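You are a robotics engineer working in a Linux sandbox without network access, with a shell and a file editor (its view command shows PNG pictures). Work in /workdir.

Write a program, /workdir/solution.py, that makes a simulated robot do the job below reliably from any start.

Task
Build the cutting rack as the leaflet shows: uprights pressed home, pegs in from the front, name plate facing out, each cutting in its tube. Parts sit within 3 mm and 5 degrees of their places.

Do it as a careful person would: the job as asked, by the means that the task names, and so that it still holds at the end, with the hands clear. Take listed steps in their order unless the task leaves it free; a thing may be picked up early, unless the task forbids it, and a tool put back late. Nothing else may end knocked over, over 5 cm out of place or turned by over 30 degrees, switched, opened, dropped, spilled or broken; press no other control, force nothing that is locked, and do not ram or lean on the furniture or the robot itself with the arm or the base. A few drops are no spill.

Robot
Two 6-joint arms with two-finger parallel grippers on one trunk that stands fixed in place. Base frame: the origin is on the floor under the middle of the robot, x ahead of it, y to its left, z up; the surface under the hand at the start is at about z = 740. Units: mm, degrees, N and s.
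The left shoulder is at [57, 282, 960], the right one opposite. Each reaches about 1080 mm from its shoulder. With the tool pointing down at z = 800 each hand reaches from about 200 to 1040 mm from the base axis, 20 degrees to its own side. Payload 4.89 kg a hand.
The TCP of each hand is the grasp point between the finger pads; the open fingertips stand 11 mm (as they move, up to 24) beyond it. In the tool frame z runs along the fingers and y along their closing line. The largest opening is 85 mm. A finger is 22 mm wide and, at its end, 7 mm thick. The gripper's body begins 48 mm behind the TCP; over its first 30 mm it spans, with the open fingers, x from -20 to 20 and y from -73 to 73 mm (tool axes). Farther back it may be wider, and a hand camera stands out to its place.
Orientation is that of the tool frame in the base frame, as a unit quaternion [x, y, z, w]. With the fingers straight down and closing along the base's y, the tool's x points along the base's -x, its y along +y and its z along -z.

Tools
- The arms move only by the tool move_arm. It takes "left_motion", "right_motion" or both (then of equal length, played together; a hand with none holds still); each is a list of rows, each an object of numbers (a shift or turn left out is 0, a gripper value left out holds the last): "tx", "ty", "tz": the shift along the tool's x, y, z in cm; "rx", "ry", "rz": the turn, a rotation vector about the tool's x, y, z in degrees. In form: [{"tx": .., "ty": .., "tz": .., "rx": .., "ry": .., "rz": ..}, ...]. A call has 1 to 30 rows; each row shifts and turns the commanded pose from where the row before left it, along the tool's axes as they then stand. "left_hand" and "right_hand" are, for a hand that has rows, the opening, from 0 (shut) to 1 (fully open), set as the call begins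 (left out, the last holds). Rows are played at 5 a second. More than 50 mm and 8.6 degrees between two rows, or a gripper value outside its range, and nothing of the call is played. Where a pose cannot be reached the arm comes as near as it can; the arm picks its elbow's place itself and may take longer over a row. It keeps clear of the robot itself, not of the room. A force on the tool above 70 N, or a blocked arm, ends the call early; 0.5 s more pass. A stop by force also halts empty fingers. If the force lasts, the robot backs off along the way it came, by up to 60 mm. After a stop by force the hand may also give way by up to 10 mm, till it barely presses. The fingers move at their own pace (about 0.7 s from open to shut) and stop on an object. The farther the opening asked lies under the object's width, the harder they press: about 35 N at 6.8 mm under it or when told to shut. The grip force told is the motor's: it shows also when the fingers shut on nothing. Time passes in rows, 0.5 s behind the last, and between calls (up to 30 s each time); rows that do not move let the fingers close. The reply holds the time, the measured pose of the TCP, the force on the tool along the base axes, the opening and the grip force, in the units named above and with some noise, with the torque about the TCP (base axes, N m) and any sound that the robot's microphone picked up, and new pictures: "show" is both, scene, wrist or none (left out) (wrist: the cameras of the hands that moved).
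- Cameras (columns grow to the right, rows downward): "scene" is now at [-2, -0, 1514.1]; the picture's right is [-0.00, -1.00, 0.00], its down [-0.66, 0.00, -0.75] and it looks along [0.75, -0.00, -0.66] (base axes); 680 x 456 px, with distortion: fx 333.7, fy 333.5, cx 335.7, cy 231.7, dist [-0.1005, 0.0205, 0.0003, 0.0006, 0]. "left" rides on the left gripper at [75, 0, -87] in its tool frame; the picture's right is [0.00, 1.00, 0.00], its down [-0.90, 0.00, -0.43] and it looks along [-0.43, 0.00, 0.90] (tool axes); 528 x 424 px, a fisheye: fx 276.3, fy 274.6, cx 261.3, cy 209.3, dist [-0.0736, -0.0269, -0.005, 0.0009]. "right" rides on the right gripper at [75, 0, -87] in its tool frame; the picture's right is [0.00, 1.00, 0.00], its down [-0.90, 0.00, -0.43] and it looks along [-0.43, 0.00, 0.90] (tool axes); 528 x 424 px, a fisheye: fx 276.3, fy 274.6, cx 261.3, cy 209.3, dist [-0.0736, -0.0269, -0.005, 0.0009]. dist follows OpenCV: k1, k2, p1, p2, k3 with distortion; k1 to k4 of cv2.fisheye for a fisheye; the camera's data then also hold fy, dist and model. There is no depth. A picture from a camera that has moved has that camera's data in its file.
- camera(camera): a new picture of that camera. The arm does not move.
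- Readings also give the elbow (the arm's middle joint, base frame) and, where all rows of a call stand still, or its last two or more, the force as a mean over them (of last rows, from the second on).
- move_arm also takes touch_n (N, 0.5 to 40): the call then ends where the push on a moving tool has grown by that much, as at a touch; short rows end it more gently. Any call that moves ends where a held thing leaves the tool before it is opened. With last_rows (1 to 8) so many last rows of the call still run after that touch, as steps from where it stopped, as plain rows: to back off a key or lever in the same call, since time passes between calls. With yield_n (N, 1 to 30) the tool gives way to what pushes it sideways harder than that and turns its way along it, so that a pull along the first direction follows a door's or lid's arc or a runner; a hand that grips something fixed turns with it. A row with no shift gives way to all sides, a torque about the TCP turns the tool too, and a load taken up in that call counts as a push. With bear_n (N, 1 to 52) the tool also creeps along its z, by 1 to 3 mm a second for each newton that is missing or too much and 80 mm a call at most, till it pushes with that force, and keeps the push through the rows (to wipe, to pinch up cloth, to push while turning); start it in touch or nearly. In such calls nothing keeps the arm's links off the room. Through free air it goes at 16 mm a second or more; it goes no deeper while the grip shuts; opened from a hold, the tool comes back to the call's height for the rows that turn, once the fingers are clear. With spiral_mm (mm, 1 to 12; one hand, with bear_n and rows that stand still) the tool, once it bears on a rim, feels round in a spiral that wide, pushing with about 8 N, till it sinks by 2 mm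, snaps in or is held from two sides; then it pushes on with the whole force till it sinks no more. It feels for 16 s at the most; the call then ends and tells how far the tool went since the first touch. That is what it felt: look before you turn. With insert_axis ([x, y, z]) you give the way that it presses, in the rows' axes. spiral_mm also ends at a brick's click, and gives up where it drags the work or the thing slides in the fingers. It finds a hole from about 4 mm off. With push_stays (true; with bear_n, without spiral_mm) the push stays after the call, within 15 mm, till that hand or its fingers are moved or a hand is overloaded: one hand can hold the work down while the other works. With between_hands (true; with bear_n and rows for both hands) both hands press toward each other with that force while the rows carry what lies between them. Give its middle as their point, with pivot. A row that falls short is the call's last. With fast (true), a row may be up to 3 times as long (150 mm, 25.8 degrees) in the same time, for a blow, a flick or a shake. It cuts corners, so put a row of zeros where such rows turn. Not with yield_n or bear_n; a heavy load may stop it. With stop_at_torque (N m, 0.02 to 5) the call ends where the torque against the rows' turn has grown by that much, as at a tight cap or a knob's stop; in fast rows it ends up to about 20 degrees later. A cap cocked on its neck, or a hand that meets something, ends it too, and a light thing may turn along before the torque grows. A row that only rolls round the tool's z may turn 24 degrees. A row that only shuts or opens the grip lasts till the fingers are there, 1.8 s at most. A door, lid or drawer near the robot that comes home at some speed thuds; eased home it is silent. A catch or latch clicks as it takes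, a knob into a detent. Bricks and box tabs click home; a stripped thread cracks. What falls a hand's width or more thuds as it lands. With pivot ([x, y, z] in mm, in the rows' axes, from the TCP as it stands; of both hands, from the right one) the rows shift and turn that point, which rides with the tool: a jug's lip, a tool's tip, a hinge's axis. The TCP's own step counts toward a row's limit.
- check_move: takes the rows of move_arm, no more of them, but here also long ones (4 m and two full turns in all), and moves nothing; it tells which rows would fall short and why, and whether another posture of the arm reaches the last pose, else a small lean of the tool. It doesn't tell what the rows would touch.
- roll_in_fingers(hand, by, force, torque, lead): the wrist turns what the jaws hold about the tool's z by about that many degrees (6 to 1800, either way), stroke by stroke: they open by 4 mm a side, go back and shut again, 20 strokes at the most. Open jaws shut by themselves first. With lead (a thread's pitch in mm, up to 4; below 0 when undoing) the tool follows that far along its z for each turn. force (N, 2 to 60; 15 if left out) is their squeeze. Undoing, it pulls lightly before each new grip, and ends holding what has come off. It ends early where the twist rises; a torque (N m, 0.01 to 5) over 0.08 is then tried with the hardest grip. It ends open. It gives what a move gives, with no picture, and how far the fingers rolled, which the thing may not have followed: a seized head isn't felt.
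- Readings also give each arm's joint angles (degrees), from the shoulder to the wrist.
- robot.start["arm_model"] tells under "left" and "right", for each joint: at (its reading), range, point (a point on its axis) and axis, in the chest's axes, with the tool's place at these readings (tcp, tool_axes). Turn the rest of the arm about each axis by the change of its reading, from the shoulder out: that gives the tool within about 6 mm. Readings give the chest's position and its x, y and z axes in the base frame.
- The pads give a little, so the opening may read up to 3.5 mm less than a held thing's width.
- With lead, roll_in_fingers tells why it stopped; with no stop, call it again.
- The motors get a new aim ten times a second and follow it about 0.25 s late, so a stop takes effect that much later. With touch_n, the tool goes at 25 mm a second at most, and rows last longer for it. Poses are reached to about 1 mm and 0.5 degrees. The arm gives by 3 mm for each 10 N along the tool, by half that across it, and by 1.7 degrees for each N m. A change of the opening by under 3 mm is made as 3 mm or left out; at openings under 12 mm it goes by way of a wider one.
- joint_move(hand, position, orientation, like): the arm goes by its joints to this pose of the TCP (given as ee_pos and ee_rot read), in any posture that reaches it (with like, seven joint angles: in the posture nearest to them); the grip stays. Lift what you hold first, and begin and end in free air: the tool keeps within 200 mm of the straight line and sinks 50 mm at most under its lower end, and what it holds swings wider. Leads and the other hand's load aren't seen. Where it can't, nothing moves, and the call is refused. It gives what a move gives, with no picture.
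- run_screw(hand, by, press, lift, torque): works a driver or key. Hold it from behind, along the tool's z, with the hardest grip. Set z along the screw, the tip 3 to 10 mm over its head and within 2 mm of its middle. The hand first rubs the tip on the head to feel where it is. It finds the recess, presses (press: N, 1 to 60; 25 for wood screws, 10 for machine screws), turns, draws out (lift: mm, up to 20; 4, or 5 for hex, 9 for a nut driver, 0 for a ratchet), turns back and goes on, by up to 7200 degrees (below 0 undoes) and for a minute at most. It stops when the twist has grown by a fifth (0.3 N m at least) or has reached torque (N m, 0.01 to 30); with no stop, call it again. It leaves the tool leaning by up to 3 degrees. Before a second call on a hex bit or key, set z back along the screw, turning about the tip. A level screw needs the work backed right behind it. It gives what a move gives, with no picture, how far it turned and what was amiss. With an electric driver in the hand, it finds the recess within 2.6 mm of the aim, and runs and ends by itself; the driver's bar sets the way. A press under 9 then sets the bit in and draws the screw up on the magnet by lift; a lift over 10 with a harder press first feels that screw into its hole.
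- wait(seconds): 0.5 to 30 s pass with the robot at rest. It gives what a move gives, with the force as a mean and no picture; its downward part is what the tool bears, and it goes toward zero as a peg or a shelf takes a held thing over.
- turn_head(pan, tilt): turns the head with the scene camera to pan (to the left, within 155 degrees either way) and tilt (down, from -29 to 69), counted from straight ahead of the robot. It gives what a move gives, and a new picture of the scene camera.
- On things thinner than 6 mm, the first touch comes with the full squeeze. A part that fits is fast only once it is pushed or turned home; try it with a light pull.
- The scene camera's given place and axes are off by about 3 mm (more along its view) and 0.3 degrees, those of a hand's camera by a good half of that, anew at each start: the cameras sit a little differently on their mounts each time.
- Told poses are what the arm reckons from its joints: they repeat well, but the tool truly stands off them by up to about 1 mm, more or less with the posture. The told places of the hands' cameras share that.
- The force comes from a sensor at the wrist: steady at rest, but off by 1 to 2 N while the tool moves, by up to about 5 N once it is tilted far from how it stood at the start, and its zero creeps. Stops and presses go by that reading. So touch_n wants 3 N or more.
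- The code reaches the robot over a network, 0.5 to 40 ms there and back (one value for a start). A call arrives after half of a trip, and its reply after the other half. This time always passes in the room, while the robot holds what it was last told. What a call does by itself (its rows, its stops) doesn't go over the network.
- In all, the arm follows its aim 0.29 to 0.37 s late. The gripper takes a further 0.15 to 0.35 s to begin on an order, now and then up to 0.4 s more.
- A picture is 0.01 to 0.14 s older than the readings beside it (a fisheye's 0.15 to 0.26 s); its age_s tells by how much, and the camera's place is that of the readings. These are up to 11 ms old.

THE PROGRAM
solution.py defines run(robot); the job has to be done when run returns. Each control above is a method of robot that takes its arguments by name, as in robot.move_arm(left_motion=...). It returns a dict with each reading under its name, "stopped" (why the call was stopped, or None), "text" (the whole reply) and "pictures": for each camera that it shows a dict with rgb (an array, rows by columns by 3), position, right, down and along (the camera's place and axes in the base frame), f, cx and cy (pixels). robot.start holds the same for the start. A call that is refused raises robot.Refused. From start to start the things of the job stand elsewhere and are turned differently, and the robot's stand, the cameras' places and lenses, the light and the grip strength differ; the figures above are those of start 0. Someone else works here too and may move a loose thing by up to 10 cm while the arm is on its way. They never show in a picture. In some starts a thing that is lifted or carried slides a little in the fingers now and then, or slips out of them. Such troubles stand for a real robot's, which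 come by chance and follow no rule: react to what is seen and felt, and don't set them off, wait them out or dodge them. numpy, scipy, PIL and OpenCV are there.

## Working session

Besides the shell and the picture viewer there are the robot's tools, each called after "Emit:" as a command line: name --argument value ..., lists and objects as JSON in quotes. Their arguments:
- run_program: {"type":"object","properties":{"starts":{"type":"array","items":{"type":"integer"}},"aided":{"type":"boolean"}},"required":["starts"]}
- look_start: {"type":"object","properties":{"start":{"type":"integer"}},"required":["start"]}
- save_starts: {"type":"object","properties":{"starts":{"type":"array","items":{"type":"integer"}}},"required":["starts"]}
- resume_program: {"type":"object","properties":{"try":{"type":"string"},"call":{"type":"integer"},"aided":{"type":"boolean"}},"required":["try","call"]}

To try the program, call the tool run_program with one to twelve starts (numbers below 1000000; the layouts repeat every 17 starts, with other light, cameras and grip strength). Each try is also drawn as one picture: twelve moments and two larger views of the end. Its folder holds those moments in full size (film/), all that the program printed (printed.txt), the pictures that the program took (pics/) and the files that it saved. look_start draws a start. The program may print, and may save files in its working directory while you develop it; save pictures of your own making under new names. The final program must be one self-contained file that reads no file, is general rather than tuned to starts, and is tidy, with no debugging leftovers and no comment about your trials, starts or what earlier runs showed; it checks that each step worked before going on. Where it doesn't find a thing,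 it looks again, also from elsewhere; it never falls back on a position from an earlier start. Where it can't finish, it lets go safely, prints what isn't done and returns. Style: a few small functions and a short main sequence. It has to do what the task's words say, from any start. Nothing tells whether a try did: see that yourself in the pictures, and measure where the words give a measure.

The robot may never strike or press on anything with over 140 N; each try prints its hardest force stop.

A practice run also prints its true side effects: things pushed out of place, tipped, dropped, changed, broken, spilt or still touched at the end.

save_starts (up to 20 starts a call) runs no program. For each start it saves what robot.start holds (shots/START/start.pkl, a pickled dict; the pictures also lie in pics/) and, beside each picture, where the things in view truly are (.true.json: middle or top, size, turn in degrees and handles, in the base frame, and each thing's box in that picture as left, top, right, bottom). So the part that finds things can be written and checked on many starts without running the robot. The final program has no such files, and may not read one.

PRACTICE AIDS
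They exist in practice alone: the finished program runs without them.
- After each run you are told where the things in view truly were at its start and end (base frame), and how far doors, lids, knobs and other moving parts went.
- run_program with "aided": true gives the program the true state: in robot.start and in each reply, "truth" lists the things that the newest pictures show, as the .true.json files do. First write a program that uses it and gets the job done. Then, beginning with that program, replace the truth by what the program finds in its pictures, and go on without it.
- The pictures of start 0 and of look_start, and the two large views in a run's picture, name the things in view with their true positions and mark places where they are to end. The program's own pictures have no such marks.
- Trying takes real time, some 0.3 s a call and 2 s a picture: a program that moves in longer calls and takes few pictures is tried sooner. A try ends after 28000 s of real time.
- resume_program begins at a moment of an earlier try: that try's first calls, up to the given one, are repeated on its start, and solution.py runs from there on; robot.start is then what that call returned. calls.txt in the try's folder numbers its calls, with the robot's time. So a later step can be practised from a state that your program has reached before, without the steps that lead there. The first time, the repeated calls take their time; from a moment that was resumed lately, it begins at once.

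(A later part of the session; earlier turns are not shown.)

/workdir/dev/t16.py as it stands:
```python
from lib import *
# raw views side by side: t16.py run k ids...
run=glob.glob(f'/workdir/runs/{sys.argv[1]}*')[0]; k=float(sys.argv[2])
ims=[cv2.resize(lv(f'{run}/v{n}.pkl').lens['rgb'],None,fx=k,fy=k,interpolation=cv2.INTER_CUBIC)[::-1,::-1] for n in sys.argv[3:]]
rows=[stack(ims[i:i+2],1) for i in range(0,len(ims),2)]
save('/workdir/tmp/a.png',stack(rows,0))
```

View /workdir/tmp/a.png

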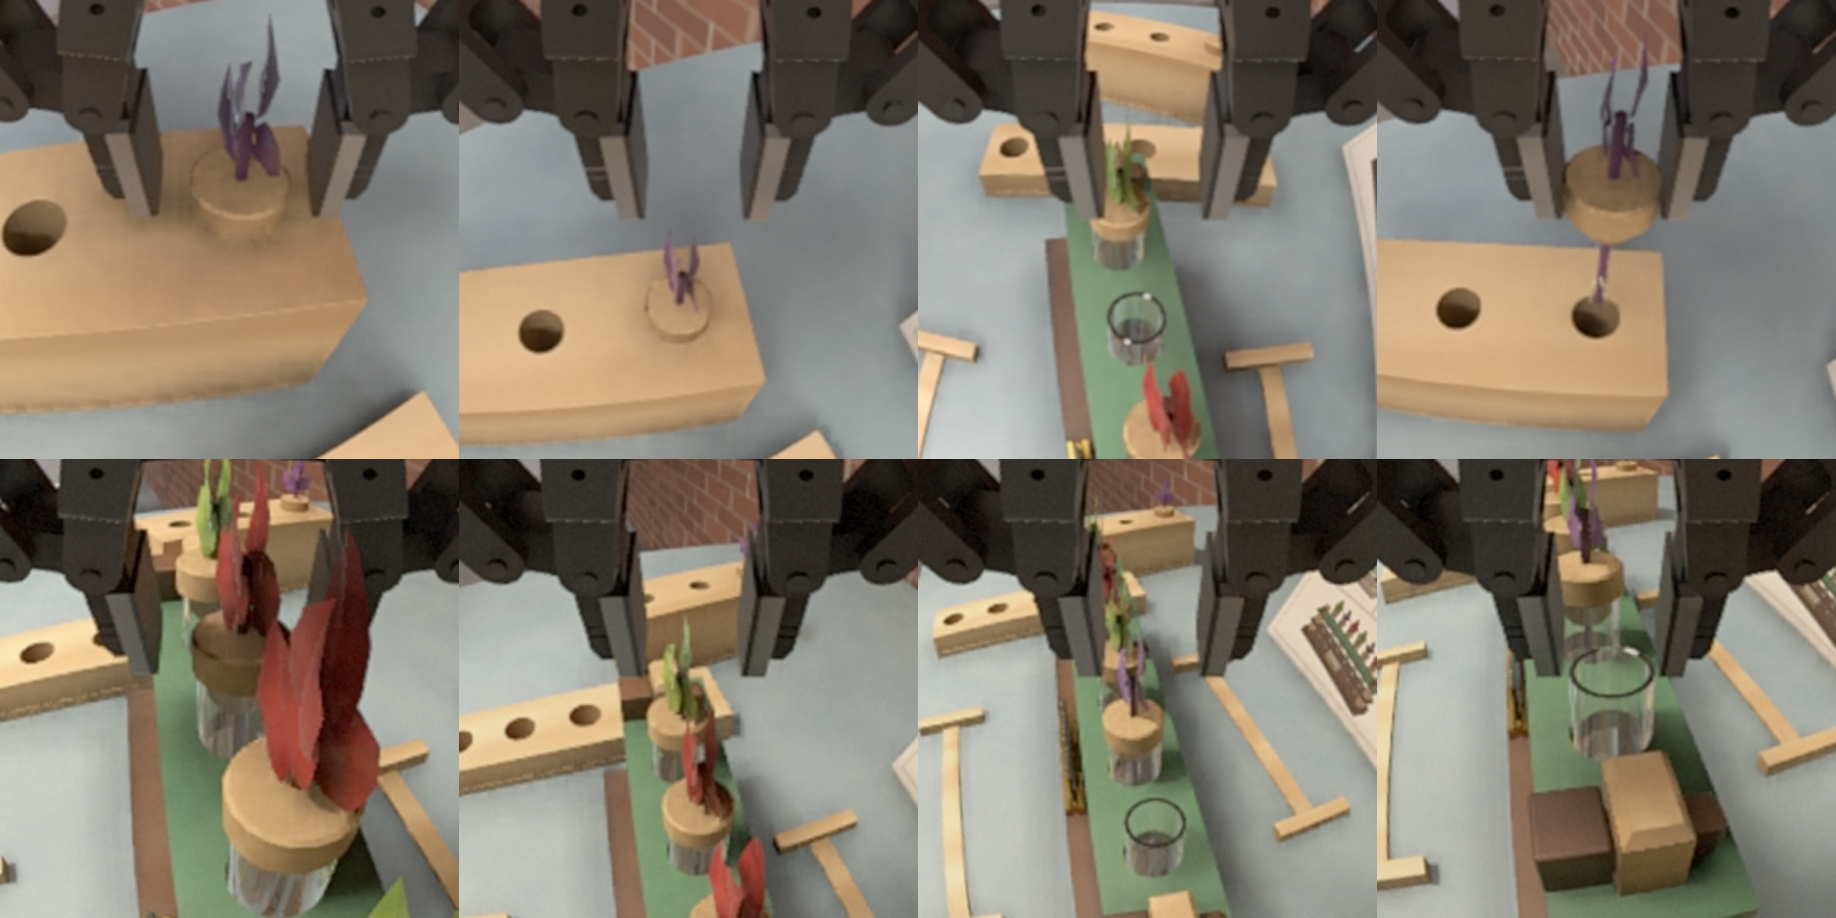

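```bash
cd /workdir/dev && python3 t16.py 024_start31 1.6 266 273
```

```text
(no output)
```

View /workdir/tmp/a.png

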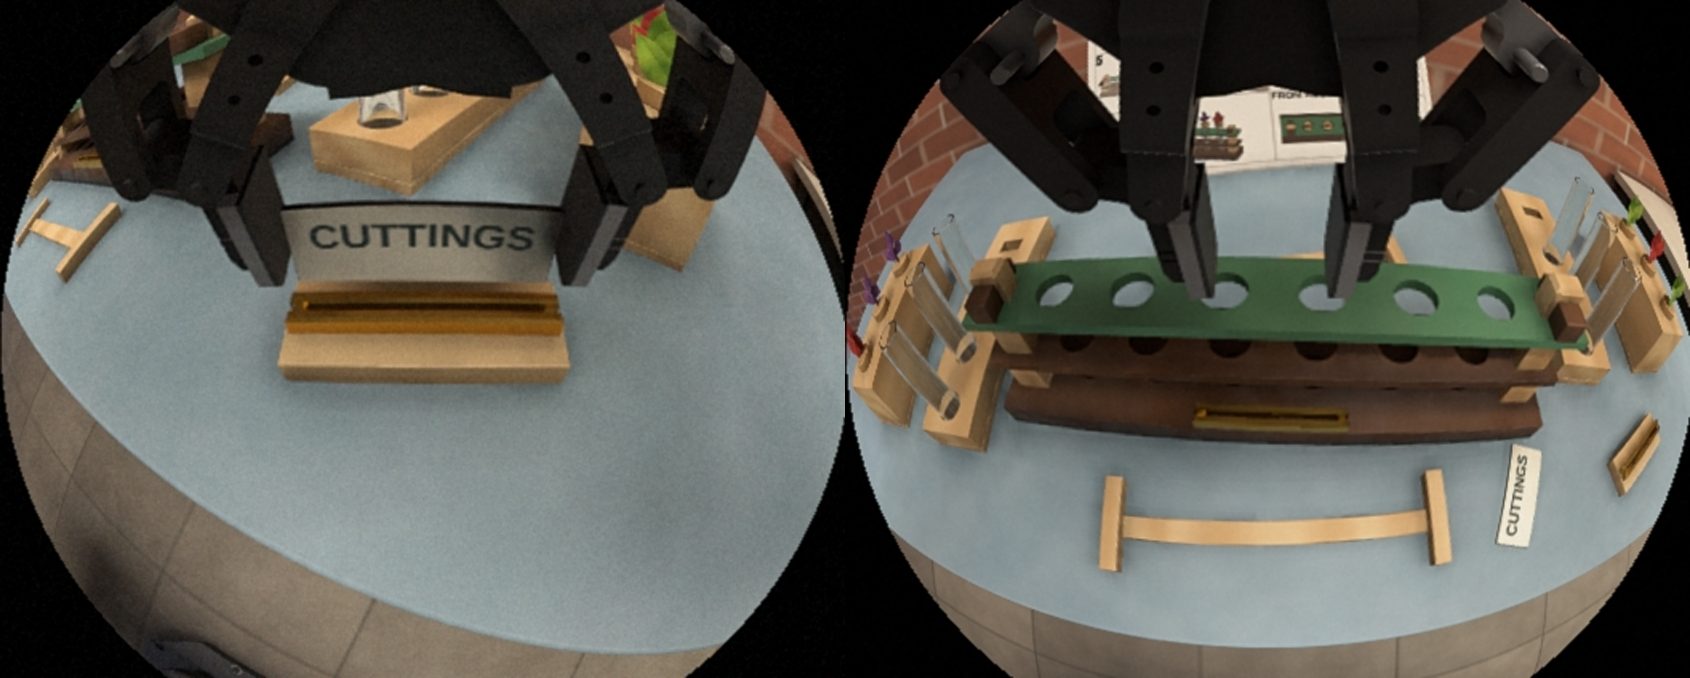

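```bash
cd /workdir && wc -l src/*.py && cat src/a_geo.py src/b_shapes*.py
```

```text
  110 src/a_geo.py
   58 src/b_shapes.py
   20 src/b_shapes2.py
  127 src/b_shapes3.py
  203 src/c_view.py
   62 src/d_bench.py
  114 src/e_arm.py
   89 src/f_job.py
  363 src/g_job.py
 1146 total
"""Builds the cutting rack of the leaflet.

Every thing on the table is a small model: boxes for clearance and sight lines, edges for
measuring. Colour finds a thing, its edges fix its pose. Each part is measured before it is
gripped, in the fingers, and again in its place. Units are mm, degrees and N; poses are 4x4.
"""
from collections import Counter
from contextlib import suppress
from dataclasses import dataclass
from functools import cached_property, lru_cache
from itertools import islice, product

import cv2
import numpy as np
from numpy.linalg import inv, norm
from scipy.ndimage import gaussian_filter1d, maximum_filter
from scipy.optimize import linear_sum_assignment
from scipy.spatial.transform import Rotation

TABLE = 740.0
BENCH = np.array([(540, -650), (1120, 650)])
PLAN, PLAN_STEP = BENCH + [(-90, -120), (90, 120)], 2.5
X, Y, Z = np.eye(3)
CUBE = np.array(list(product((-1, 1), repeat=3)))
NO_BOXES = np.zeros((0, 4, 4))


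class Trouble(Exception):
    """A step went otherwise than planned."""


# ---------------------------------------------------------------- geometry

def pose(position=(0, 0, 0), rotvec=(0, 0, 0)):
    result = np.eye(4)
    result[:3, :3] = Rotation.from_rotvec(rotvec, degrees=True).as_matrix()
    result[:3, 3] = position
    return result


def at(x=0, y=0, z=0, yaw=0):
    return pose((x, y, z), (0, 0, yaw))


DOWN = pose(rotvec=(0, 180, 0))


def apply(frame, points):
    return points @ frame[:3, :3].T + frame[:3, 3]


def unit(vectors):
    return vectors / (norm(vectors, axis=-1, keepdims=True) + 1e-9)


def rotvec(frame):
    return Rotation.from_matrix(frame[:3, :3]).as_rotvec(degrees=True)


def yaw_of(frame):
    return np.degrees(np.arctan2(frame[1, 0], frame[0, 0]))


def distance(a, b):
    return norm(a[:3, 3] - b[:3, 3])


def angle(a, b):
    return norm(rotvec(inv(a) @ b))


def box(x, y, z):
    """The matrix that maps the cube -1..1 to a box; each side is a range or a half width."""
    spans = np.array([(-s, s) if np.isscalar(s) else s for s in (x, y, z)], float)
    return at(*spans.mean(1)) @ np.diag([*abs(spans[:, 1] - spans[:, 0]) / 2, 1])


def grown(boxes, margin):
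    half = norm(boxes[:, :3, :3], axis=1, keepdims=True)
    result = boxes.copy()
    result[:, :3, :3] *= np.maximum(half + margin, 0.2) / half
    return result


def gaps(some, others):
    """The gap between each of some boxes and each of the others, or less; below 0 they overlap."""
    a, b = np.broadcast_arrays(some[:, None, :3], others[None, :, :3])
    result = (abs(a[..., 3] - b[..., 3]) - abs(a[..., :3]).sum(-1) - abs(b[..., :3]).sum(-1)).max(-1)
    near = result < 10
    a, b = a[near], b[near]
    edges_a, edges_b = (unit(m[..., :3].swapaxes(1, 2)) for m in (a, b))
    across = np.cross(edges_a[:, :, None], edges_b[:, None]).reshape(-1, 9, 3)
    axes = np.concatenate([edges_a, edges_b, unit(across + 1e-6)], axis=1)
    apart = abs(axes @ (a[..., 3:] - b[..., 3:]))[..., 0]
    result[near] = (apart - abs(axes @ a[..., :3]).sum(-1) - abs(axes @ b[..., :3]).sum(-1)).max(-1)
    return result


def hidden(eye, points, boxes):
    """Tells for each point whether one of the boxes lies between it and the eye."""
    result = np.zeros(points.shape[:-1], bool)
    for to_cube in inv(boxes):
        start = apply(to_cube, eye)
        way = apply(to_cube, points) - start + 1e-12
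        low, high = (-1 - start) / way, (1 - start) / way
        enter, leave = np.minimum(low, high).max(-1), np.maximum(low, high).min(-1)
        result |= (enter < leave) & (enter < 1) & (leave > 0)
    return result


# ---------------------------------------------------------------- shapes
# An edge is a row of samples, each a point, the edge's direction and its two faces' normals.

SQUARE = np.array([(1, -1), (1, 1), (-1, 1), (-1, -1)])
ROUND = np.array([(np.cos(a), np.sin(a)) for a in np.radians(np.arange(0, 360, 15))])


def edge(start, end, normal_a, normal_b):
    length = norm(end - start)
    count = int(np.clip(length / 3, 1, 6 + length / 12))
    return [(start + (end - start) * (i + 1) / (count + 1), unit(end - start), normal_a, normal_b)
            for i in range(count)]


def shell(outline, *levels):
    """The edges of a solid that has the outline at each level (z, half size in x, half size in y)."""
    levels = [(levels[0][0], 0, 0), *levels, (levels[-1][0], 0, 0)]
    rings = np.array([[(a * u, b * v, z) for u, v in outline] for z, a, b in levels], float)
    ahead = np.roll(rings, -1, axis=1)
    faces = unit(np.cross(ahead[1:] - rings[:-1], rings[1:] - ahead[:-1]))
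    samples = []
    for i, k in product(range(1, len(levels) - 1), range(len(outline))):
        samples += edge(rings[i, k], ahead[i, k], faces[i - 1, k], faces[i, k])
        if i < len(levels) - 2 and levels[i + 1][0] - levels[i][0] > 4:
            samples += edge(rings[i, k], rings[i + 1, k], faces[i, k - 1], faces[i, k])
    return np.array(samples)


def hole(outline, a, b, x=0, y=0, z=0):
    """The rim of a hole in an upward face."""
    ring = np.array([(x + a * u, y + b * v, z) for u, v in outline], float)
    return np.array([sample for p, q in zip(ring, np.roll(ring, -1, axis=0))
                     for sample in edge(p, q, Z, np.zeros(3))])


def moved(frame, edges):
    result = edges @ frame[:3, :3].T
    result[:, 0] += frame[:3, 3]
    return result


def slab(a, b, low, high, x=0):
    return moved(at(x), shell(SQUARE, (low, a, b), (high, a, b)))


def grips(width, centres, yaws, depths, pitches, leans=(0,), shift=0):
    """Ways to hold a part, each (cost, width, tool pose in the part's frame).

    The pads meet the part at a centre (x, y, z, cost), that deep from their tips. Pitch turns
    the tool about its closing line, lean tilts that line, and a pitched pad meets the part
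    nearer to its lower corner by `shift` for each degree.
    """
    ways = []
    for (*centre, cost), yaw, depth, pitch, lean in product(centres, yaws, depths, pitches, leans):
        tool = at(*centre, yaw) @ DOWN @ pose(rotvec=(lean, 0, 0)) @ pose(rotvec=(0, pitch, 0))
        cost += (lean / 5) ** 2 + (max(depths) - depth) / 3
        ways.append((cost, width, tool @ at(shift * pitch, 0, depth - fingertip(width))))
    return ways
def fingertip(opening):
    """How far the fingertips stand beyond the TCP."""
    return np.sqrt(57 ** 2 - (opening / 2 - 5.7) ** 2) - 32.5


@lru_cache
def hand_boxes(opening):
    """The gripper in its tool frame: fingers and links, then palm, body, lamp and camera."""
    gap, tip = opening / 2, fingertip(opening)
    finger = [box(11, (gap, gap + 7.5), (tip - 38, tip)),
              box(8, (gap + 7, gap + 13.5), (tip - 38, tip - 4)),
              box(19.5, (gap, gap + 14), (tip - 56, tip - 33)),
              box(14, (gap + 13, gap + 31), (tip - 52, tip - 36)),
              box(19.5, (0.85 * gap, gap + 34), (tip - 66, tip - 52)),
              box(19.5, (0, 58 + gap / 3), (-95, tip - 66))]
    body = [box(20, 42, (-100, -48)), box(38, 38, (-290, -78)),
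            box((-58, -30), 20, (-122, -81)), box((60, 101), 22, (-118, -82))]
    return np.array([*finger, *(at(yaw=180) @ part for part in finger), *body])


# ---------------------------------------------------------------- the kit
# A thing's frame has z up, x from the rack's front to its back and y along the rack.
# Colours are log(red / green), log(blue / green) and log(green), less those of the table.

@dataclass(eq=False)
class Kind:
    name: str
    boxes: list
    edges: list
    colour: tuple = None
    grain: float = 11       # the step of the search for it
    yaws: float = 45        # how far from square it may stand
    grips: list = ()
    swing: float = 1        # how far it may turn as it slides between the pads
    touch: float = 12       # the push that ends a stroke into its seat
    least_fit: float = 0.5  # the share of its edges that must show
    tender: slice = slice(0)    # the boxes that the fingers must keep off


DARK_WOOD, LIGHT_WOOD, GREEN_PAINT = (0.42, -0.28, -0.55), (0.31, -0.36, 0.1), (-0.23, -0.34, -0.15)
LEAVES = {"pothos": (0.02, -0.95), "inch plant": (0.46, 0.23), "coleus": (1.05, -0.16)}
PLANT_ORDER = ["pothos", "inch plant", "coleus"] * 2
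TUBE_YS, UPRIGHT_YS = (130, 78, 26, -26, -78, -130), (175, -175)
ALONG_X, ALONG_Y = (90, -90), (0, 180)
PITCHES = range(-50, 51, 10)


def rail(name, window, colour):
    edges = [slab(26, 200, 0, 8), *(hole(ROUND, 13.1, 13.1, 0, y, 8) for y in TUBE_YS),
             *(hole(SQUARE, window, 13.5, 0, y, 8) for y in UPRIGHT_YS)]
    centres = [(0, y, 4, (y / 55) ** 2) for y in (0, 26, -26, 52, -52, 78, -78, 125, -125, 150, -150, 175, -175)]
    return Kind(name, [box(26, 200, (0, 8))], edges, colour, swing=4,
                grips=grips(52, centres, ALONG_X, (8, 6, 4), range(-40, 41, 10), range(-12, 13, 3), shift=0.12))


BASE = Kind("base", [box(40, 200, (0, 24)), box((-39, -26), 47, (24, 32))],
            [slab(40, 200, 0, 24), *(hole(ROUND, 13.1, 13.1, 5, y, 24) for y in TUBE_YS),
             *(hole(SQUARE, 8.35, 13.35, 5, y, 24) for y in UPRIGHT_YS)], DARK_WOOD)
DARK_RAIL, GREEN_RAIL = rail("dark rail", 16.5, DARK_WOOD), rail("green rail", 8.5, GREEN_PAINT)
REST = Kind("rail rest", [box(35, (96, 112), (0, 12)), box(35, (-112, -96), (0, 12)), box(10, 96, (0, 5))], [])
HOLDER = Kind("tube holder", [box((-125, 125), 33, (0, 30))], [slab(125, 33, 0, 30)], LIGHT_WOOD)
BLOCK = Kind("cutting block", [box(90, 35, (0, 75))], [slab(90, 35, 0, 75)], LIGHT_WOOD, yaws=90)
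STAND = Kind("plate stand", [box(20, 50, (0, 12)), box(6.5, 47, (12, 20))], [slab(20, 50, 0, 12)],
             LIGHT_WOOD, grain=6, yaws=90)
UPRIGHT = Kind(
    "upright",
    [box(8, 13, (-16, 0)), box(24, 13, (0, 24.7)), box(16, 13, (24.7, 70)), box(8, 13, (70, 104))],
    [shell(SQUARE, (-16, 6, 11), (-14, 8, 13), (0, 8, 13)), slab(24, 13, 0, 24.7),
     shell(SQUARE, (24.7, 16, 13), (66.6, 16, 13), (70, 14, 11)),
     shell(SQUARE, (70, 8, 13), (100, 8, 13), (104, 5.6, 10.6)),
     *(moved(pose((0, 0, 84), (0, side, 0)), hole(SQUARE, 6.6, 6.5, z=8)) for side in (90, -90))],
    LIGHT_WOOD, grain=6,
    grips=grips(26, [(0, 0, 85, 0)], ALONG_Y, (18,), PITCHES))
PEG = Kind(
    "peg", [box((-18, 0), 10, (0, 18)), box((0, 30), 6, (0, 12))],
    [slab(8.5, 9.7, 0.3, 17.3, x=-9.4),
     moved(pose((0, 0, 6.1), (0, 90, 0)), shell(SQUARE, (-0.9, 5.9, 5.9), (27.2, 5.9, 5.9), (30, 3.5, 3.5)))],
    DARK_WOOD, grain=4, yaws=180, swing=4,
    grips=grips(20, [(-13.5, 0, 10, 0)], ALONG_Y, (8, 6, 4), PITCHES)
    + grips(48, [(6, 0, 6, 2)], ALONG_X, (4.5, 3), PITCHES, shift=0.15))
PLATE = Kind("name plate", [box(1.5, 40, (0, 30))], [slab(1.5, 40, 0, 30)],
             grips=grips(80, [(x, 0, 22, abs(x) / 4) for x in (0, -4, -7)], ALONG_Y, (8, 6), PITCHES))
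TUBE = Kind("tube", [box(10.3, 10.3, (0, 120))], [hole(ROUND, r, r, z=120.3) for r in (12.4, 10.8)], swing=0.2, least_fit=0.6,
            grips=grips(25, [(0, 0, 108, 0)], range(0, 360, 30), (13, 10, 7), range(-30, 31, 10)))
CUTTING = Kind(
    "cutting", [box(3, 3, (-66, -12)), box(8, 8, (-12, 0)), box(11.3, 11.3, (0, 11)),
                box(3, 18.5, (15, 44)), box(3, 12, (44, 54)), box(3, 7, (54, 62))],
    [shell(ROUND, (0, 13.5, 13.8), (11.6, 13.3, 13.6))], swing=0.6, touch=5, least_fit=0.25, tender=slice(3, None),
    grips=grips(28, [(0, 0, 6, 0)], [side + turn for side in ALONG_X for turn in range(-30, 31, 10)],
                (4.5, 3.5, 2.5), range(-42, 43, 7), (0, 4, -4), shift=0.18))


@dataclass(eq=False)
class Seat:
    """A place on the table (no owner), on a thing or in a hand, and the straight way out of it."""
    owner: object
    place: np.ndarray
    way: tuple = (0, 0, 30)

    @property
    def frame(self):
        return np.eye(4) if self.owner is None else self.owner.pose

    @property
    def pose(self):
        return self.frame @ self.place

    @property
    def exit(self):
        return pose(self.frame[:3, :3] @ self.way)


@dataclass(eq=False)
class Thing:
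    kind: Kind
    seat: Seat
    plant: str = None
    snags: tuple = ()       # the grips at which the fingers met something

    @property
    def pose(self):
        return self.seat.pose

    @pose.setter
    def pose(self, value):
        self.seat = Seat(self.seat.owner, inv(self.seat.frame) @ value, self.seat.way)

    @property
    def boxes(self):
        return self.pose @ np.array(self.kind.boxes)

    @property
    def edges(self):
        return moved(self.pose, np.concatenate(self.kind.edges))

    @property
    def root(self):
        return self.seat.owner.root if isinstance(self.seat.owner, Thing) else self


CONTENTS = {
    HOLDER: [(UPRIGHT, at(85, 0, 30), 30), *((TUBE, at(x, 0, 8), 35) for x in (-100, -45, 10))],
    BLOCK: [(CUTTING, at(x, 0, 75), 74) for x in (-60, 0, 60)],
    STAND: [(PLATE, at(z=12), 20)],
}
```

```bash
cd /workdir && cat src/c_view.py src/d_bench.py
```

```text
# ---------------------------------------------------------------- seeing

class View:
    """A picture with its camera's pose, and the boxes of the hands that stand in it."""

    def __init__(self, picture, mount, hands):
        self.lens, self.hands = picture, hands
        self.rgb = picture["rgb"].astype(np.float32)
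        axes = np.column_stack([picture[name] for name in ("right", "down", "along")])
        self.pose = pose(picture["position"], rotvec(axes)) @ mount

    @property
    def eye(self):
        return self.pose[:3, 3]

    def project(self, points, mount=np.eye(4)):
        x, y, z = np.moveaxis(apply(inv(self.pose @ mount), points), -1, 0)
        k = self.lens["dist"]
        if self.lens["model"] == "fisheye":
            radius = np.hypot(x, y) + 1e-9
            off = np.minimum(np.arctan2(radius, z), 1.2)
            scale = off * np.polyval([*k[::-1], 1], off ** 2) / radius
            u, v = x * scale, y * scale
        else:
            x, y = x / z, y / z
            r2 = x * x + y * y
            scale = np.polyval([k[4], k[1], k[0], 1], r2)
            u = x * scale + 2 * k[2] * x * y + k[3] * (r2 + 2 * x * x)
            v = y * scale + 2 * k[3] * x * y + k[2] * (r2 + 2 * y * y)
        return np.stack([self.lens["cx"] + self.lens["f"] * u, self.lens["cy"] + self.lens["fy"] * v], -1)

    def shows(self, points, boxes):
        """Tells which points lie in the picture, hidden neither by the boxes nor by a hand."""
        pixels = self.project(points)
        inside = ((pixels > 4) & (pixels < np.array(self.rgb.shape[1::-1]) - 5)).all(-1)
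        ahead = unit(points - self.eye) @ self.pose[:3, 2] > 0.55
        return inside & ahead & ~hidden(self.eye, points, np.concatenate([boxes, self.hands]))

    def sample(self, pixels):
        return cv2.remap(self.rgb, pixels.astype(np.float32), None, cv2.INTER_CUBIC,
                         borderMode=cv2.BORDER_REPLICATE)

    @cached_property
    def plan(self):
        """The picture's colours laid out on the table's plane, less the table's; NaN where unseen."""
        points = table_grid(PLAN, PLAN_STEP)
        red, green, blue = np.moveaxis(np.log(self.sample(self.project(points)).clip(0) + 8), -1, 0)
        colours = np.dstack([red - green, blue - green, green])
        colours[~self.shows(points, NO_BOXES)] = np.nan
        inner = ((points[..., :2] > BENCH[0]) & (points[..., :2] < BENCH[1])).all(-1)
        blueness = np.where(inner, colours[..., 1] - colours[..., 0], np.nan)
        return colours - np.median(colours[blueness >= np.nanpercentile(blueness, 66)], axis=0)

    def cells(self, points):
        """The row and column in the plan where points show."""
        sight = points - self.eye
        ground = self.eye[:2] + sight[..., :2] * (TABLE - self.eye[2]) / sight[..., 2:]
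        return np.rint((ground - PLAN[0]) / PLAN_STEP).astype(np.int32)

    def likeness(self, colour, boxes):
        """How much the plan looks like that colour, from 0 to 1; NaN where the boxes cover it."""
        hue, off = np.array(colour[:2]), self.plan - colour
        share = self.plan[..., :2] @ hue / (hue @ hue)
        aside = off[..., :2] @ unit(hue[::-1] * (1, -1))
        image = np.clip(1.5 * share - 0.2, 0, 1) * np.exp(-(aside / 0.25) ** 2 - (off[..., 2] / 1.1) ** 2)
        for part in boxes:
            cv2.fillConvexPoly(image, cv2.convexHull(self.cells(apply(part, CUBE))[:, ::-1].copy()), np.nan)
        return image


def table_grid(area, step):
    return np.dstack(np.broadcast_arrays(*np.ix_(*(np.arange(*span, step) for span in area.T)), TABLE))


def pick_out(image, cells):
    return image[tuple(np.moveaxis(cells.clip(0, np.array(image.shape[:2]) - 1), -1, 0))]


def sightings(kind, rest, views, boxes, area):
    """Poses on the table where the colour steps as it would at the kind's outline, best first."""
    edges = moved(rest, np.concatenate(kind.edges))
    edges = edges[norm(edges[:, 2] + edges[:, 3], axis=1) > 1.1]
    middle = edges[:, 0].mean(0)
    edges[:, 0] -= middle
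    endwise = abs(edges[:, 2, 0] + edges[:, 3, 0]) > abs(edges[:, 2, 1] + edges[:, 3, 1])
    edges = np.concatenate([half[np.linspace(0, len(half) - 1, 24).astype(int)]
                            for half in (edges[endwise], edges[~endwise])])
    spots = table_grid(area, kind.grain).reshape(-1, 3) + middle * Z
    step = np.degrees(1.4 * kind.grain / norm(edges[:, 0, :2], axis=1).max())
    yaws = np.arange(-kind.yaws, kind.yaws, step)
    total, count = np.zeros((2, len(yaws), len(spots)))
    for view in views:
        image = view.likeness(kind.colour, boxes)
        near = pick_out(maximum_filter(image > 0.5, kind.grain), view.cells(spots))
        for i, yaw in enumerate(yaws):
            points, _, face_a, face_b = moved(at(yaw=yaw), edges).swapaxes(0, 1)
            outward = (face_a + face_b) * (0.4 * kind.grain + 0.5)
            inner, outer = (pick_out(image, view.cells(spots[near, None] + points + k * outward)) for k in (-1, 1))
            a, b = ((view.eye - spots[near]) @ face.T - (points * face).sum(1) for face in (face_a, face_b))
            rise = np.where(a * b < 0, inner - outer, np.nan)
            total[i, near] += np.nansum(rise, axis=1)
            count[i, near] += np.isfinite(rise).sum(1)
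    scores = total / (count + 15)
    while scores.max() > 0.2:
        i, j = np.unravel_index(np.argmax(scores), scores.shape)
        yield scores[i, j], at(*spots[j], yaws[i]) @ at(*-middle) @ rest
        scores[np.ix_(abs(yaws - yaws[i]) < 2.5 * step, norm(spots - spots[j], axis=1) < 2.5 * kind.grain)] = 0


def visible_edges(view, edges, boxes):
    """The samples of the edges that a view shows; of a round face only the outline counts."""
    sight = unit(view.eye - edges[:, 0])
    facing = np.einsum("nij,nj->ni", edges[:, 2:], sight)
    smooth = (edges[:, 2] * edges[:, 3]).sum(1) > 0.9
    keep = np.where(smooth, facing.prod(1) < 0, facing.max(1) > 0.15)
    keep &= abs((sight * edges[:, 1]).sum(1)) < 0.98
    return edges[keep][view.shows(edges[keep, 0], boxes)]


def contrast_across(view, pixels, along, across, offsets, blur):
    """How clearly an edge runs at each offset across each sample, from 0 to 1."""
    lines = pixels[:, None] + offsets[:, None] * across[:, None]
    profile = np.mean([view.sample(lines + k * along[:, None]) for k in (-1.5, -0.5, 0.5, 1.5)], 0)
    step = offsets[1] - offsets[0]
    slope = norm(gaussian_filter1d(profile, blur / step, axis=1, order=1), axis=2) / step
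    return slope / (slope + 4 + 0.02 * profile.mean(2))


def probe(shown, trace, x, reach):
    """Looks across the edges up to `reach` pixels to either side of where parameters x put them.

    Gives the offsets, the contrast there, and how each sample moves with each parameter.
    """
    offsets = np.linspace(-reach - 1.5, reach + 1.5, 61)
    contrast, motion = [], []
    for view, edges in shown:
        pixels = trace(x, view, edges[:, 0])
        along = unit(trace(x, view, edges[:, 0] + 0.1 * edges[:, 1]) - pixels)
        across = along[:, ::-1] * (-1, 1)
        contrast.append(contrast_across(view, pixels, along, across, offsets, max(0.6, reach / 20)))
        motion.append(np.transpose([((trace(x + d, view, edges[:, 0]) - pixels) * across).sum(1) * 100
                                    for d in np.eye(len(x)) / 100]))
    return offsets, np.concatenate(contrast), np.concatenate(motion)


def best_jump(offsets, contrast, motion, scale):
    """Of many steps of about that scale, the one that lays most samples on edges."""
    steps = np.random.default_rng(0).normal(size=(3000, motion.shape[1])) * scale
    steps[0] = 0
    index = np.rint((steps @ motion.T - offsets[0]) / (offsets[1] - offsets[0]))
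    index = np.clip(index, 0, len(offsets) - 1).astype(int)
    score = maximum_filter(contrast, (1, 3))[np.arange(len(contrast)), index].mean(1)
    return steps[np.argmax(score - 0.002 * (steps ** 2).sum(1))]


def nearest_edges(offsets, contrast, reach):
    """For each sample the offset of the edge that it belongs to, and that edge's contrast."""
    before, here, after = contrast[:, :-2], contrast[:, 1:-1], contrast[:, 2:]
    peaks = here * (here >= before) * (here > after)
    best = np.argmax(peaks * np.exp(-(offsets[1:-1] / reach) ** 2), axis=1)
    a, b, c, strength = (v[np.arange(len(best)), best] for v in (before, here, after, peaks))
    fine = np.clip((a - c) / (2 * (a - 2 * b + c) - 1e-9), -1, 1)
    return offsets[1:-1][best] + fine * (offsets[1] - offsets[0]), strength


def align(edges, views, boxes, frame, spread):
    """Fits edges (base frame) to the views.

    `spread` says how far they may shift and turn about the axes of `frame`, and with six more
    values how far the camera may on its mount. Gives the edges' motion, the mount's, and the
    share of the visible samples that then lie on an edge.
    """
    free = np.flatnonzero(spread)

    def motions(x):
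        full = np.zeros(12)
        full[free] = x * np.asarray(spread)[free]
        return frame @ pose(full[:3], full[3:6]) @ inv(frame), pose(full[6:9], full[9:])

    def trace(x, view, points):
        motion, mount = motions(x)
        return view.project(apply(motion, points), mount)

    shown = [(view, visible_edges(view, edges, boxes)) for view in views]
    shown = [(view, seen) for view, seen in shown if len(seen) >= 12]
    x = np.zeros(len(free))
    if not shown:
        return *motions(x), 0.0
    sway = np.percentile(norm(probe(shown, trace, x, 1)[2], axis=1), 80)
    for scale in (1, 0.5, 0.25, 0.12):
        if sway * scale > 1:
            x += best_jump(*probe(shown, trace, x, 3 * sway * scale), scale)
    for reach in (2.5, 1.8, 1.5):
        offsets, contrast, motion = probe(shown, trace, x, reach)
        miss, strength = nearest_edges(offsets, contrast, reach)
        for _ in range(5):
            weight = strength ** 2 / (1 + (miss / (reach / 3.5)) ** 2) ** 2
            step = np.linalg.solve(motion.T * weight @ motion + np.eye(len(x)), motion.T @ (weight * miss) - x)
            x, miss = x + step, miss - motion @ step
    pixels_per_mm = np.concatenate([view.lens["f"] / norm(seen[:, 0] - view.eye, axis=1) for view, seen in shown])
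    return *motions(x), np.mean((abs(miss) < np.maximum(0.8, 0.55 * pixels_per_mm)) & (strength > 0.3))


# ---------------------------------------------------------------- what stands where

TABLE_BOX = box((400, 1300), 900, (TABLE - 40, TABLE))
IN_SEAT = (0.7, 0.7, 0.5, 1, 1, 1)
GOOD_FIT = 0.5


def on_table(kind, reach):
    """The spread of a thing that stands on the table and may be about `reach` off."""
    radius = max(norm(part[:2, :3].sum(1)) for part in kind.boxes)
    return reach, reach, 0, 0, 0, np.degrees(reach / radius)


def around(thing, reach):
    return thing.pose[:2, 3] + np.array([[-reach], [reach]])


class Bench:
    """The things on the table, as last measured."""

    def __init__(self):
        self.things = []

    def all(self, kind):
        return [thing for thing in self.things if thing.kind is kind]

    def family(self, thing):
        return [thing] + [t for child in self.things if child.seat.owner is thing for t in self.family(child)]

    def boxes(self, without=()):
        return np.concatenate([NO_BOXES, *(t.boxes for t in self.things if t not in without)])

    def add(self, kind, place):
        thing = Thing(kind, Seat(None, place))
        self.things += [thing, *(Thing(part, Seat(thing, seat, (0, 0, rise)))
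                                 for part, seat, rise in CONTENTS.get(kind, ()))]
        return thing

    def fit(self, thing, views, spread, frame=None):
        """Moves a thing, with what it carries, onto its edges in the views; tells how well they fit."""
        edges = np.concatenate([t.edges for t in self.family(thing)])
        frame = at(*thing.pose[:3, 3]) if frame is None else frame
        motion, _, support = align(edges, views, grown(self.boxes(), -1.5), frame, spread)
        if support > thing.kind.least_fit:
            thing.pose = motion @ thing.pose
        return support

    def search(self, thing, views, area=BENCH):
        """Looks for a thing anywhere in an area of the table; tells whether it is found."""
        kind, before, others = thing.kind, thing.seat, self.boxes(without=self.family(thing))
        rest = at(z=12 if kind in (DARK_RAIL, GREEN_RAIL) else 0)
        close = [view for view in views if len(view.hands)] or views
        best = 0, before
        for score, place in islice(sightings(kind, rest, views, others, area), 4):
            thing.seat = Seat(None, place)
            support = min(self.fit(thing, close, on_table(kind, reach)) for reach in (0.5 * kind.grain, 1))
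            if support > GOOD_FIT and gaps(thing.boxes, np.array([TABLE_BOX, *others])).min() > -4:
                best = max(best, (support + 0.5 * score, thing.seat), key=lambda entry: entry[0])
        thing.seat = best[1]
        return best[1] is not before
```

```bash
cd /workdir && cat src/e_arm.py src/f_job.py
```

```text
# ---------------------------------------------------------------- the arms

WRIST_BEHIND_TCP, WRIST_LINK, WRIST_ASIDE, ARM_LENGTH, ROLL_LIMIT = 242, 100, 134, 808, 168


def tool_at(x, y, z, lean_x=0, lean_y=0, yaw=0):
    return pose((x, y, z), (lean_x, lean_y, 0)) @ at(yaw=yaw) @ DOWN


class Arm:
    """One arm: where it is, what it can reach, and its moves."""

    def __init__(self, robot, side):
        self.robot, self.side, self.sign = robot, side, 1 if side == "left" else -1
        start = robot.start
        self.shoulder = start["chest position"] + start["arm_model"][side]["point"][0] @ np.array(start["chest axes"])
        self.mount = np.eye(4)
        self.read(start)

    def read(self, reply):
        turn = Rotation.from_quat(reply[self.side + "_ee_rot"]).as_rotvec(degrees=True)
        self.pose = pose(reply[self.side + "_ee_pos"], turn)
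        self.opening, self.grip_force = reply[self.side + "_opening"], reply[self.side + "_grip_force"]

    def settle(self):
        self.read(self.robot.wait(seconds=0.5))
        return self

    def posture(self, tools):
        """For tool poses: the forearm's end from the shoulder, the wrist's link and side, its roll."""
        along = tools[..., :3, 2]
        wrist = tools[..., :3, 3] - WRIST_BEHIND_TCP * along - self.shoulder
        heading = np.arctan2(wrist[..., 1], wrist[..., 0])
        heading += self.sign * np.arcsin(WRIST_ASIDE / norm(wrist[..., :2], axis=-1).clip(WRIST_ASIDE))
        left = np.stack([-np.sin(heading), np.cos(heading), 0 * heading], -1)
        link = unit(np.cross(along, left))
        roll = np.degrees(np.arctan2(*(-(link * tools[..., :3, axis]).sum(-1) for axis in (1, 0))))
        return wrist + self.sign * WRIST_ASIDE * left - WRIST_LINK * link, link, left, roll

    def spare(self, tools):
        """How much reach is left at tool poses; below 0 they are out of reach."""
        forearm, _, _, roll = self.posture(tools)
        return np.where(abs(roll) < ROLL_LIMIT, ARM_LENGTH - norm(forearm, axis=-1), -100)

    def within_reach(self, tool):
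        """The pose, drawn in toward the shoulder as far as need be."""
        forearm = self.posture(tool)[0]
        excess = norm(forearm[:2]) - np.sqrt(ARM_LENGTH ** 2 - forearm[2] ** 2)
        return pose(-max(0, excess) * unit(forearm * (1, 1, 0))) @ tool

    def boxes(self, tools, opening):
        """The hand, the wrist and the forearm's end at tool poses."""
        forearm, link, left, _ = self.posture(tools)
        frames = np.zeros((2, *tools.shape))
        frames[..., 3, 3] = 1
        for frame, (x, y) in zip(frames, ((link, -self.sign * left), (unit(-forearm), left))):
            frame[..., :3, :] = np.stack([x, y, np.cross(x, y), self.shoulder + forearm], -1)
        parts = [tools @ part for part in hand_boxes(opening)]
        return np.stack([*parts, frames[0] @ box(55, (0, 190), 55), frames[1] @ box((-55, 300), 55, 55)], -3)

    def line(self, start, end, step):
        """Poses from start to end, about a step apart, that don't wind the wrist past its stop."""
        ends = []
        for tool in (start, end):
            lean = unit(np.cross(-Z, tool[:3, 2])) * np.degrees(np.arccos(np.clip(-tool[2, 2], -1, 1)))
            yaw = yaw_of(pose(rotvec=-lean) @ tool @ DOWN)
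            ends.append([*tool[:3, 3], *lean[:2], yaw + 360 * round((self.posture(tool)[3] - yaw) / 360)])
        change = np.subtract(*ends)
        count = int(max(norm(change[:3]) / step, norm(change[3:]) / min(7, step / 2))) + 1
        return [tool_at(*values) for values in np.linspace(*ends, count + 1)[1:]]

    def follow(self, path, **options):
        """Moves through the poses; gives the reason if the move ends early."""
        for first in range(0, len(path), 30):
            poses = [self.pose, *path[first:first + 30]]
            steps = [inv(a) @ b for a, b in zip(poses, poses[1:])]
            rows = [dict(zip(("tx", "ty", "tz", "rx", "ry", "rz"), map(float, (*s[:3, 3] / 10, *rotvec(s)))))
                    for s in steps]
            try:
                reply = self.robot.move_arm(**{self.side + "_motion": rows}, **options)
            except self.robot.Refused as refusal:
                return str(refusal)
            self.read(reply)
            if reply["stopped"] or distance(self.pose, poses[-1]) > 15:
                return reply["stopped"] or "fell short"
        return None

    def slide(self, goal, step=4, **options):
        return self.follow(self.line(self.pose, goal, step), **options)

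    def shift(self, by, step=4, **options):
        return self.slide(pose(by) @ self.pose, step, **options)

    def feel_in(self):
        """Feels round for the hole that the held part has just missed."""
        self.follow([self.pose] * 5, bear_n=8, spiral_mm=3.5, insert_axis=(-self.pose[2, :3]).tolist())

    def grip(self, opening):
        self.follow([self.pose], **{self.side + "_hand": float(np.clip(opening / 85, 0, 1))})

    def clasp(self, width):
        """Shuts the fingers on a soft thing only until they just bear on it."""
        for opening in width - np.arange(1.7, 4, 0.7):
            self.grip(opening)
            if np.mean([self.settle().grip_force for _ in range(3)]) > 0.35:
                return
            self.grip(opening + 4)

    def look(self):
        self.settle()
        picture = self.robot.camera(camera=self.side)["pictures"][self.side]
        return View(picture, self.mount, self.pose @ hand_boxes(self.opening)[:-1])


# ---------------------------------------------------------------- planning

@dataclass
class Plan:
    """An arm's grip on a part: the tool's pose in the part's frame, and the fingers' opening."""
    cost: float
    arm: Arm = None
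    tool: np.ndarray = None
    width: float = 0
    opening: float = 0

    @property
    def holds(self):
        return self.arm.opening > self.width - 4.5


def crowding(boxes, obstacles):
    """For each row of boxes a cost that grows as they near the obstacles; endless where they touch."""
    near = gaps(boxes.reshape(-1, 4, 4), obstacles).reshape(len(boxes), -1)
    return np.where(near.min(1) < 0.6, np.inf, (np.maximum(0, 1 - near / 8) ** 2).sum(1) / 3)


def plan_grip(bench, arms, part, start, goal):
    """The best way to take a part from one seat to another with a single grip."""
    costs, widths, tools = map(np.array, zip(*part.kind.grips))
    for snag in part.snags:
        costs = costs + 5 * (abs((tools - snag) / (0.25, 0.25, 0.25, 15)).max((1, 2)) < 1)
    poses = np.array([start.pose, goal.pose, start.exit @ start.pose, goal.exit @ goal.pose])[:, None] @ tools
    tilt = np.degrees(np.arccos(np.clip(-poses[..., 2, 2], -1, 1))).max(0)
    others = [TABLE_BOX, *bench.boxes(without=[part])]
    stations = []   # the part's pose, the hand's rise over it, whether the hand is open
    for seat in (start, goal):
        stations += [(seat.pose, 0, False), *((seat.pose, rise, True) for rise in (0, 25, 50))]
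    stations += [(pose(share * goal.exit[:3, 3]) @ goal.pose, 0, False) for share in (0.4, 1)]
    best = Plan(np.inf)
    for arm, width, (slack, extra) in product(arms, set(widths), ((14, 0), (7, 1.5))):
        spare, roll = arm.spare(poses).min(0), abs(arm.posture(poses)[3]).max(0)
        total = costs + extra + (tilt / 12) ** 2 + (roll / 130) ** 2 + 2 * np.exp(-spare / 12) + np.exp(-spare / 100)
        total[(spare < 0) | (tilt > 56) | (widths != width)] = np.inf
        wide = min(85, width + slack)
        for batch in np.array_split(np.argsort(total), len(total) // 40 + 1):
            for place, rise, is_open in stations:
                batch = batch[total[batch] < best.cost]
                if len(batch):
                    hand = arm.boxes(at(z=rise) @ place @ tools[batch], wide if is_open else width)
                    total[batch] += crowding(hand, np.array([*others, *(place @ part.kind.boxes)[part.kind.tender]]))
            for i in batch:
                if total[i] < best.cost:
                    best = Plan(total[i], arm, tools[i], width, wide)
    return best


def lowest(boxes):
    return (boxes[:, 2, 3] - abs(boxes[:, 2, :3]).sum(1)).min()


def highest(boxes):
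    return (boxes[:, 2, 3] + abs(boxes[:, 2, :3]).sum(1)).max(initial=TABLE + 140)


def plan_route(bench, arm, goal):
    """Poses that take the hand and its load to the goal: straight if near, else over everything."""
    load = [thing for thing in bench.things if thing.seat.owner is arm]
    carried = np.concatenate([NO_BOXES, *(inv(arm.pose) @ thing.boxes for thing in load)])
    obstacles = np.array([TABLE_BOX, *bench.boxes(without=load)])

    def moving(tool):
        return np.concatenate([arm.boxes(tool, round(arm.opening)), tool @ carried])

    def raised(tool, margin):
        return at(z=max(0, highest(obstacles) + margin - lowest(moving(tool)))) @ tool

    def path(corners, step):
        return [arm.within_reach(tool) for a, b in zip([arm.pose, *corners], corners) for tool in arm.line(a, b, step)]

    def clearance(tools):
        return min(gaps(moving(tool), obstacles).min() for tool in tools)

    routes = [[goal]] if distance(arm.pose, goal) < 110 else []
    routes += [[raised(arm.pose, margin), raised(goal, margin), goal] for margin in (25, 5, -25, -55)]
    at_ends = clearance([arm.pose, goal])
    for needed in (min(8, at_ends - 0.5), min(0.5, at_ends - 0.5)):
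        for corners in routes:
            if clearance(path(corners, 14)) > needed:
                tools = [arm.pose, *path(corners, 30)]
                return [tool for leg in zip(tools, tools[1:]) for tool in arm.line(*leg, 8 if clearance(leg) < 12 else 40)]
    raise Trouble("there is no free way for the hand")
```

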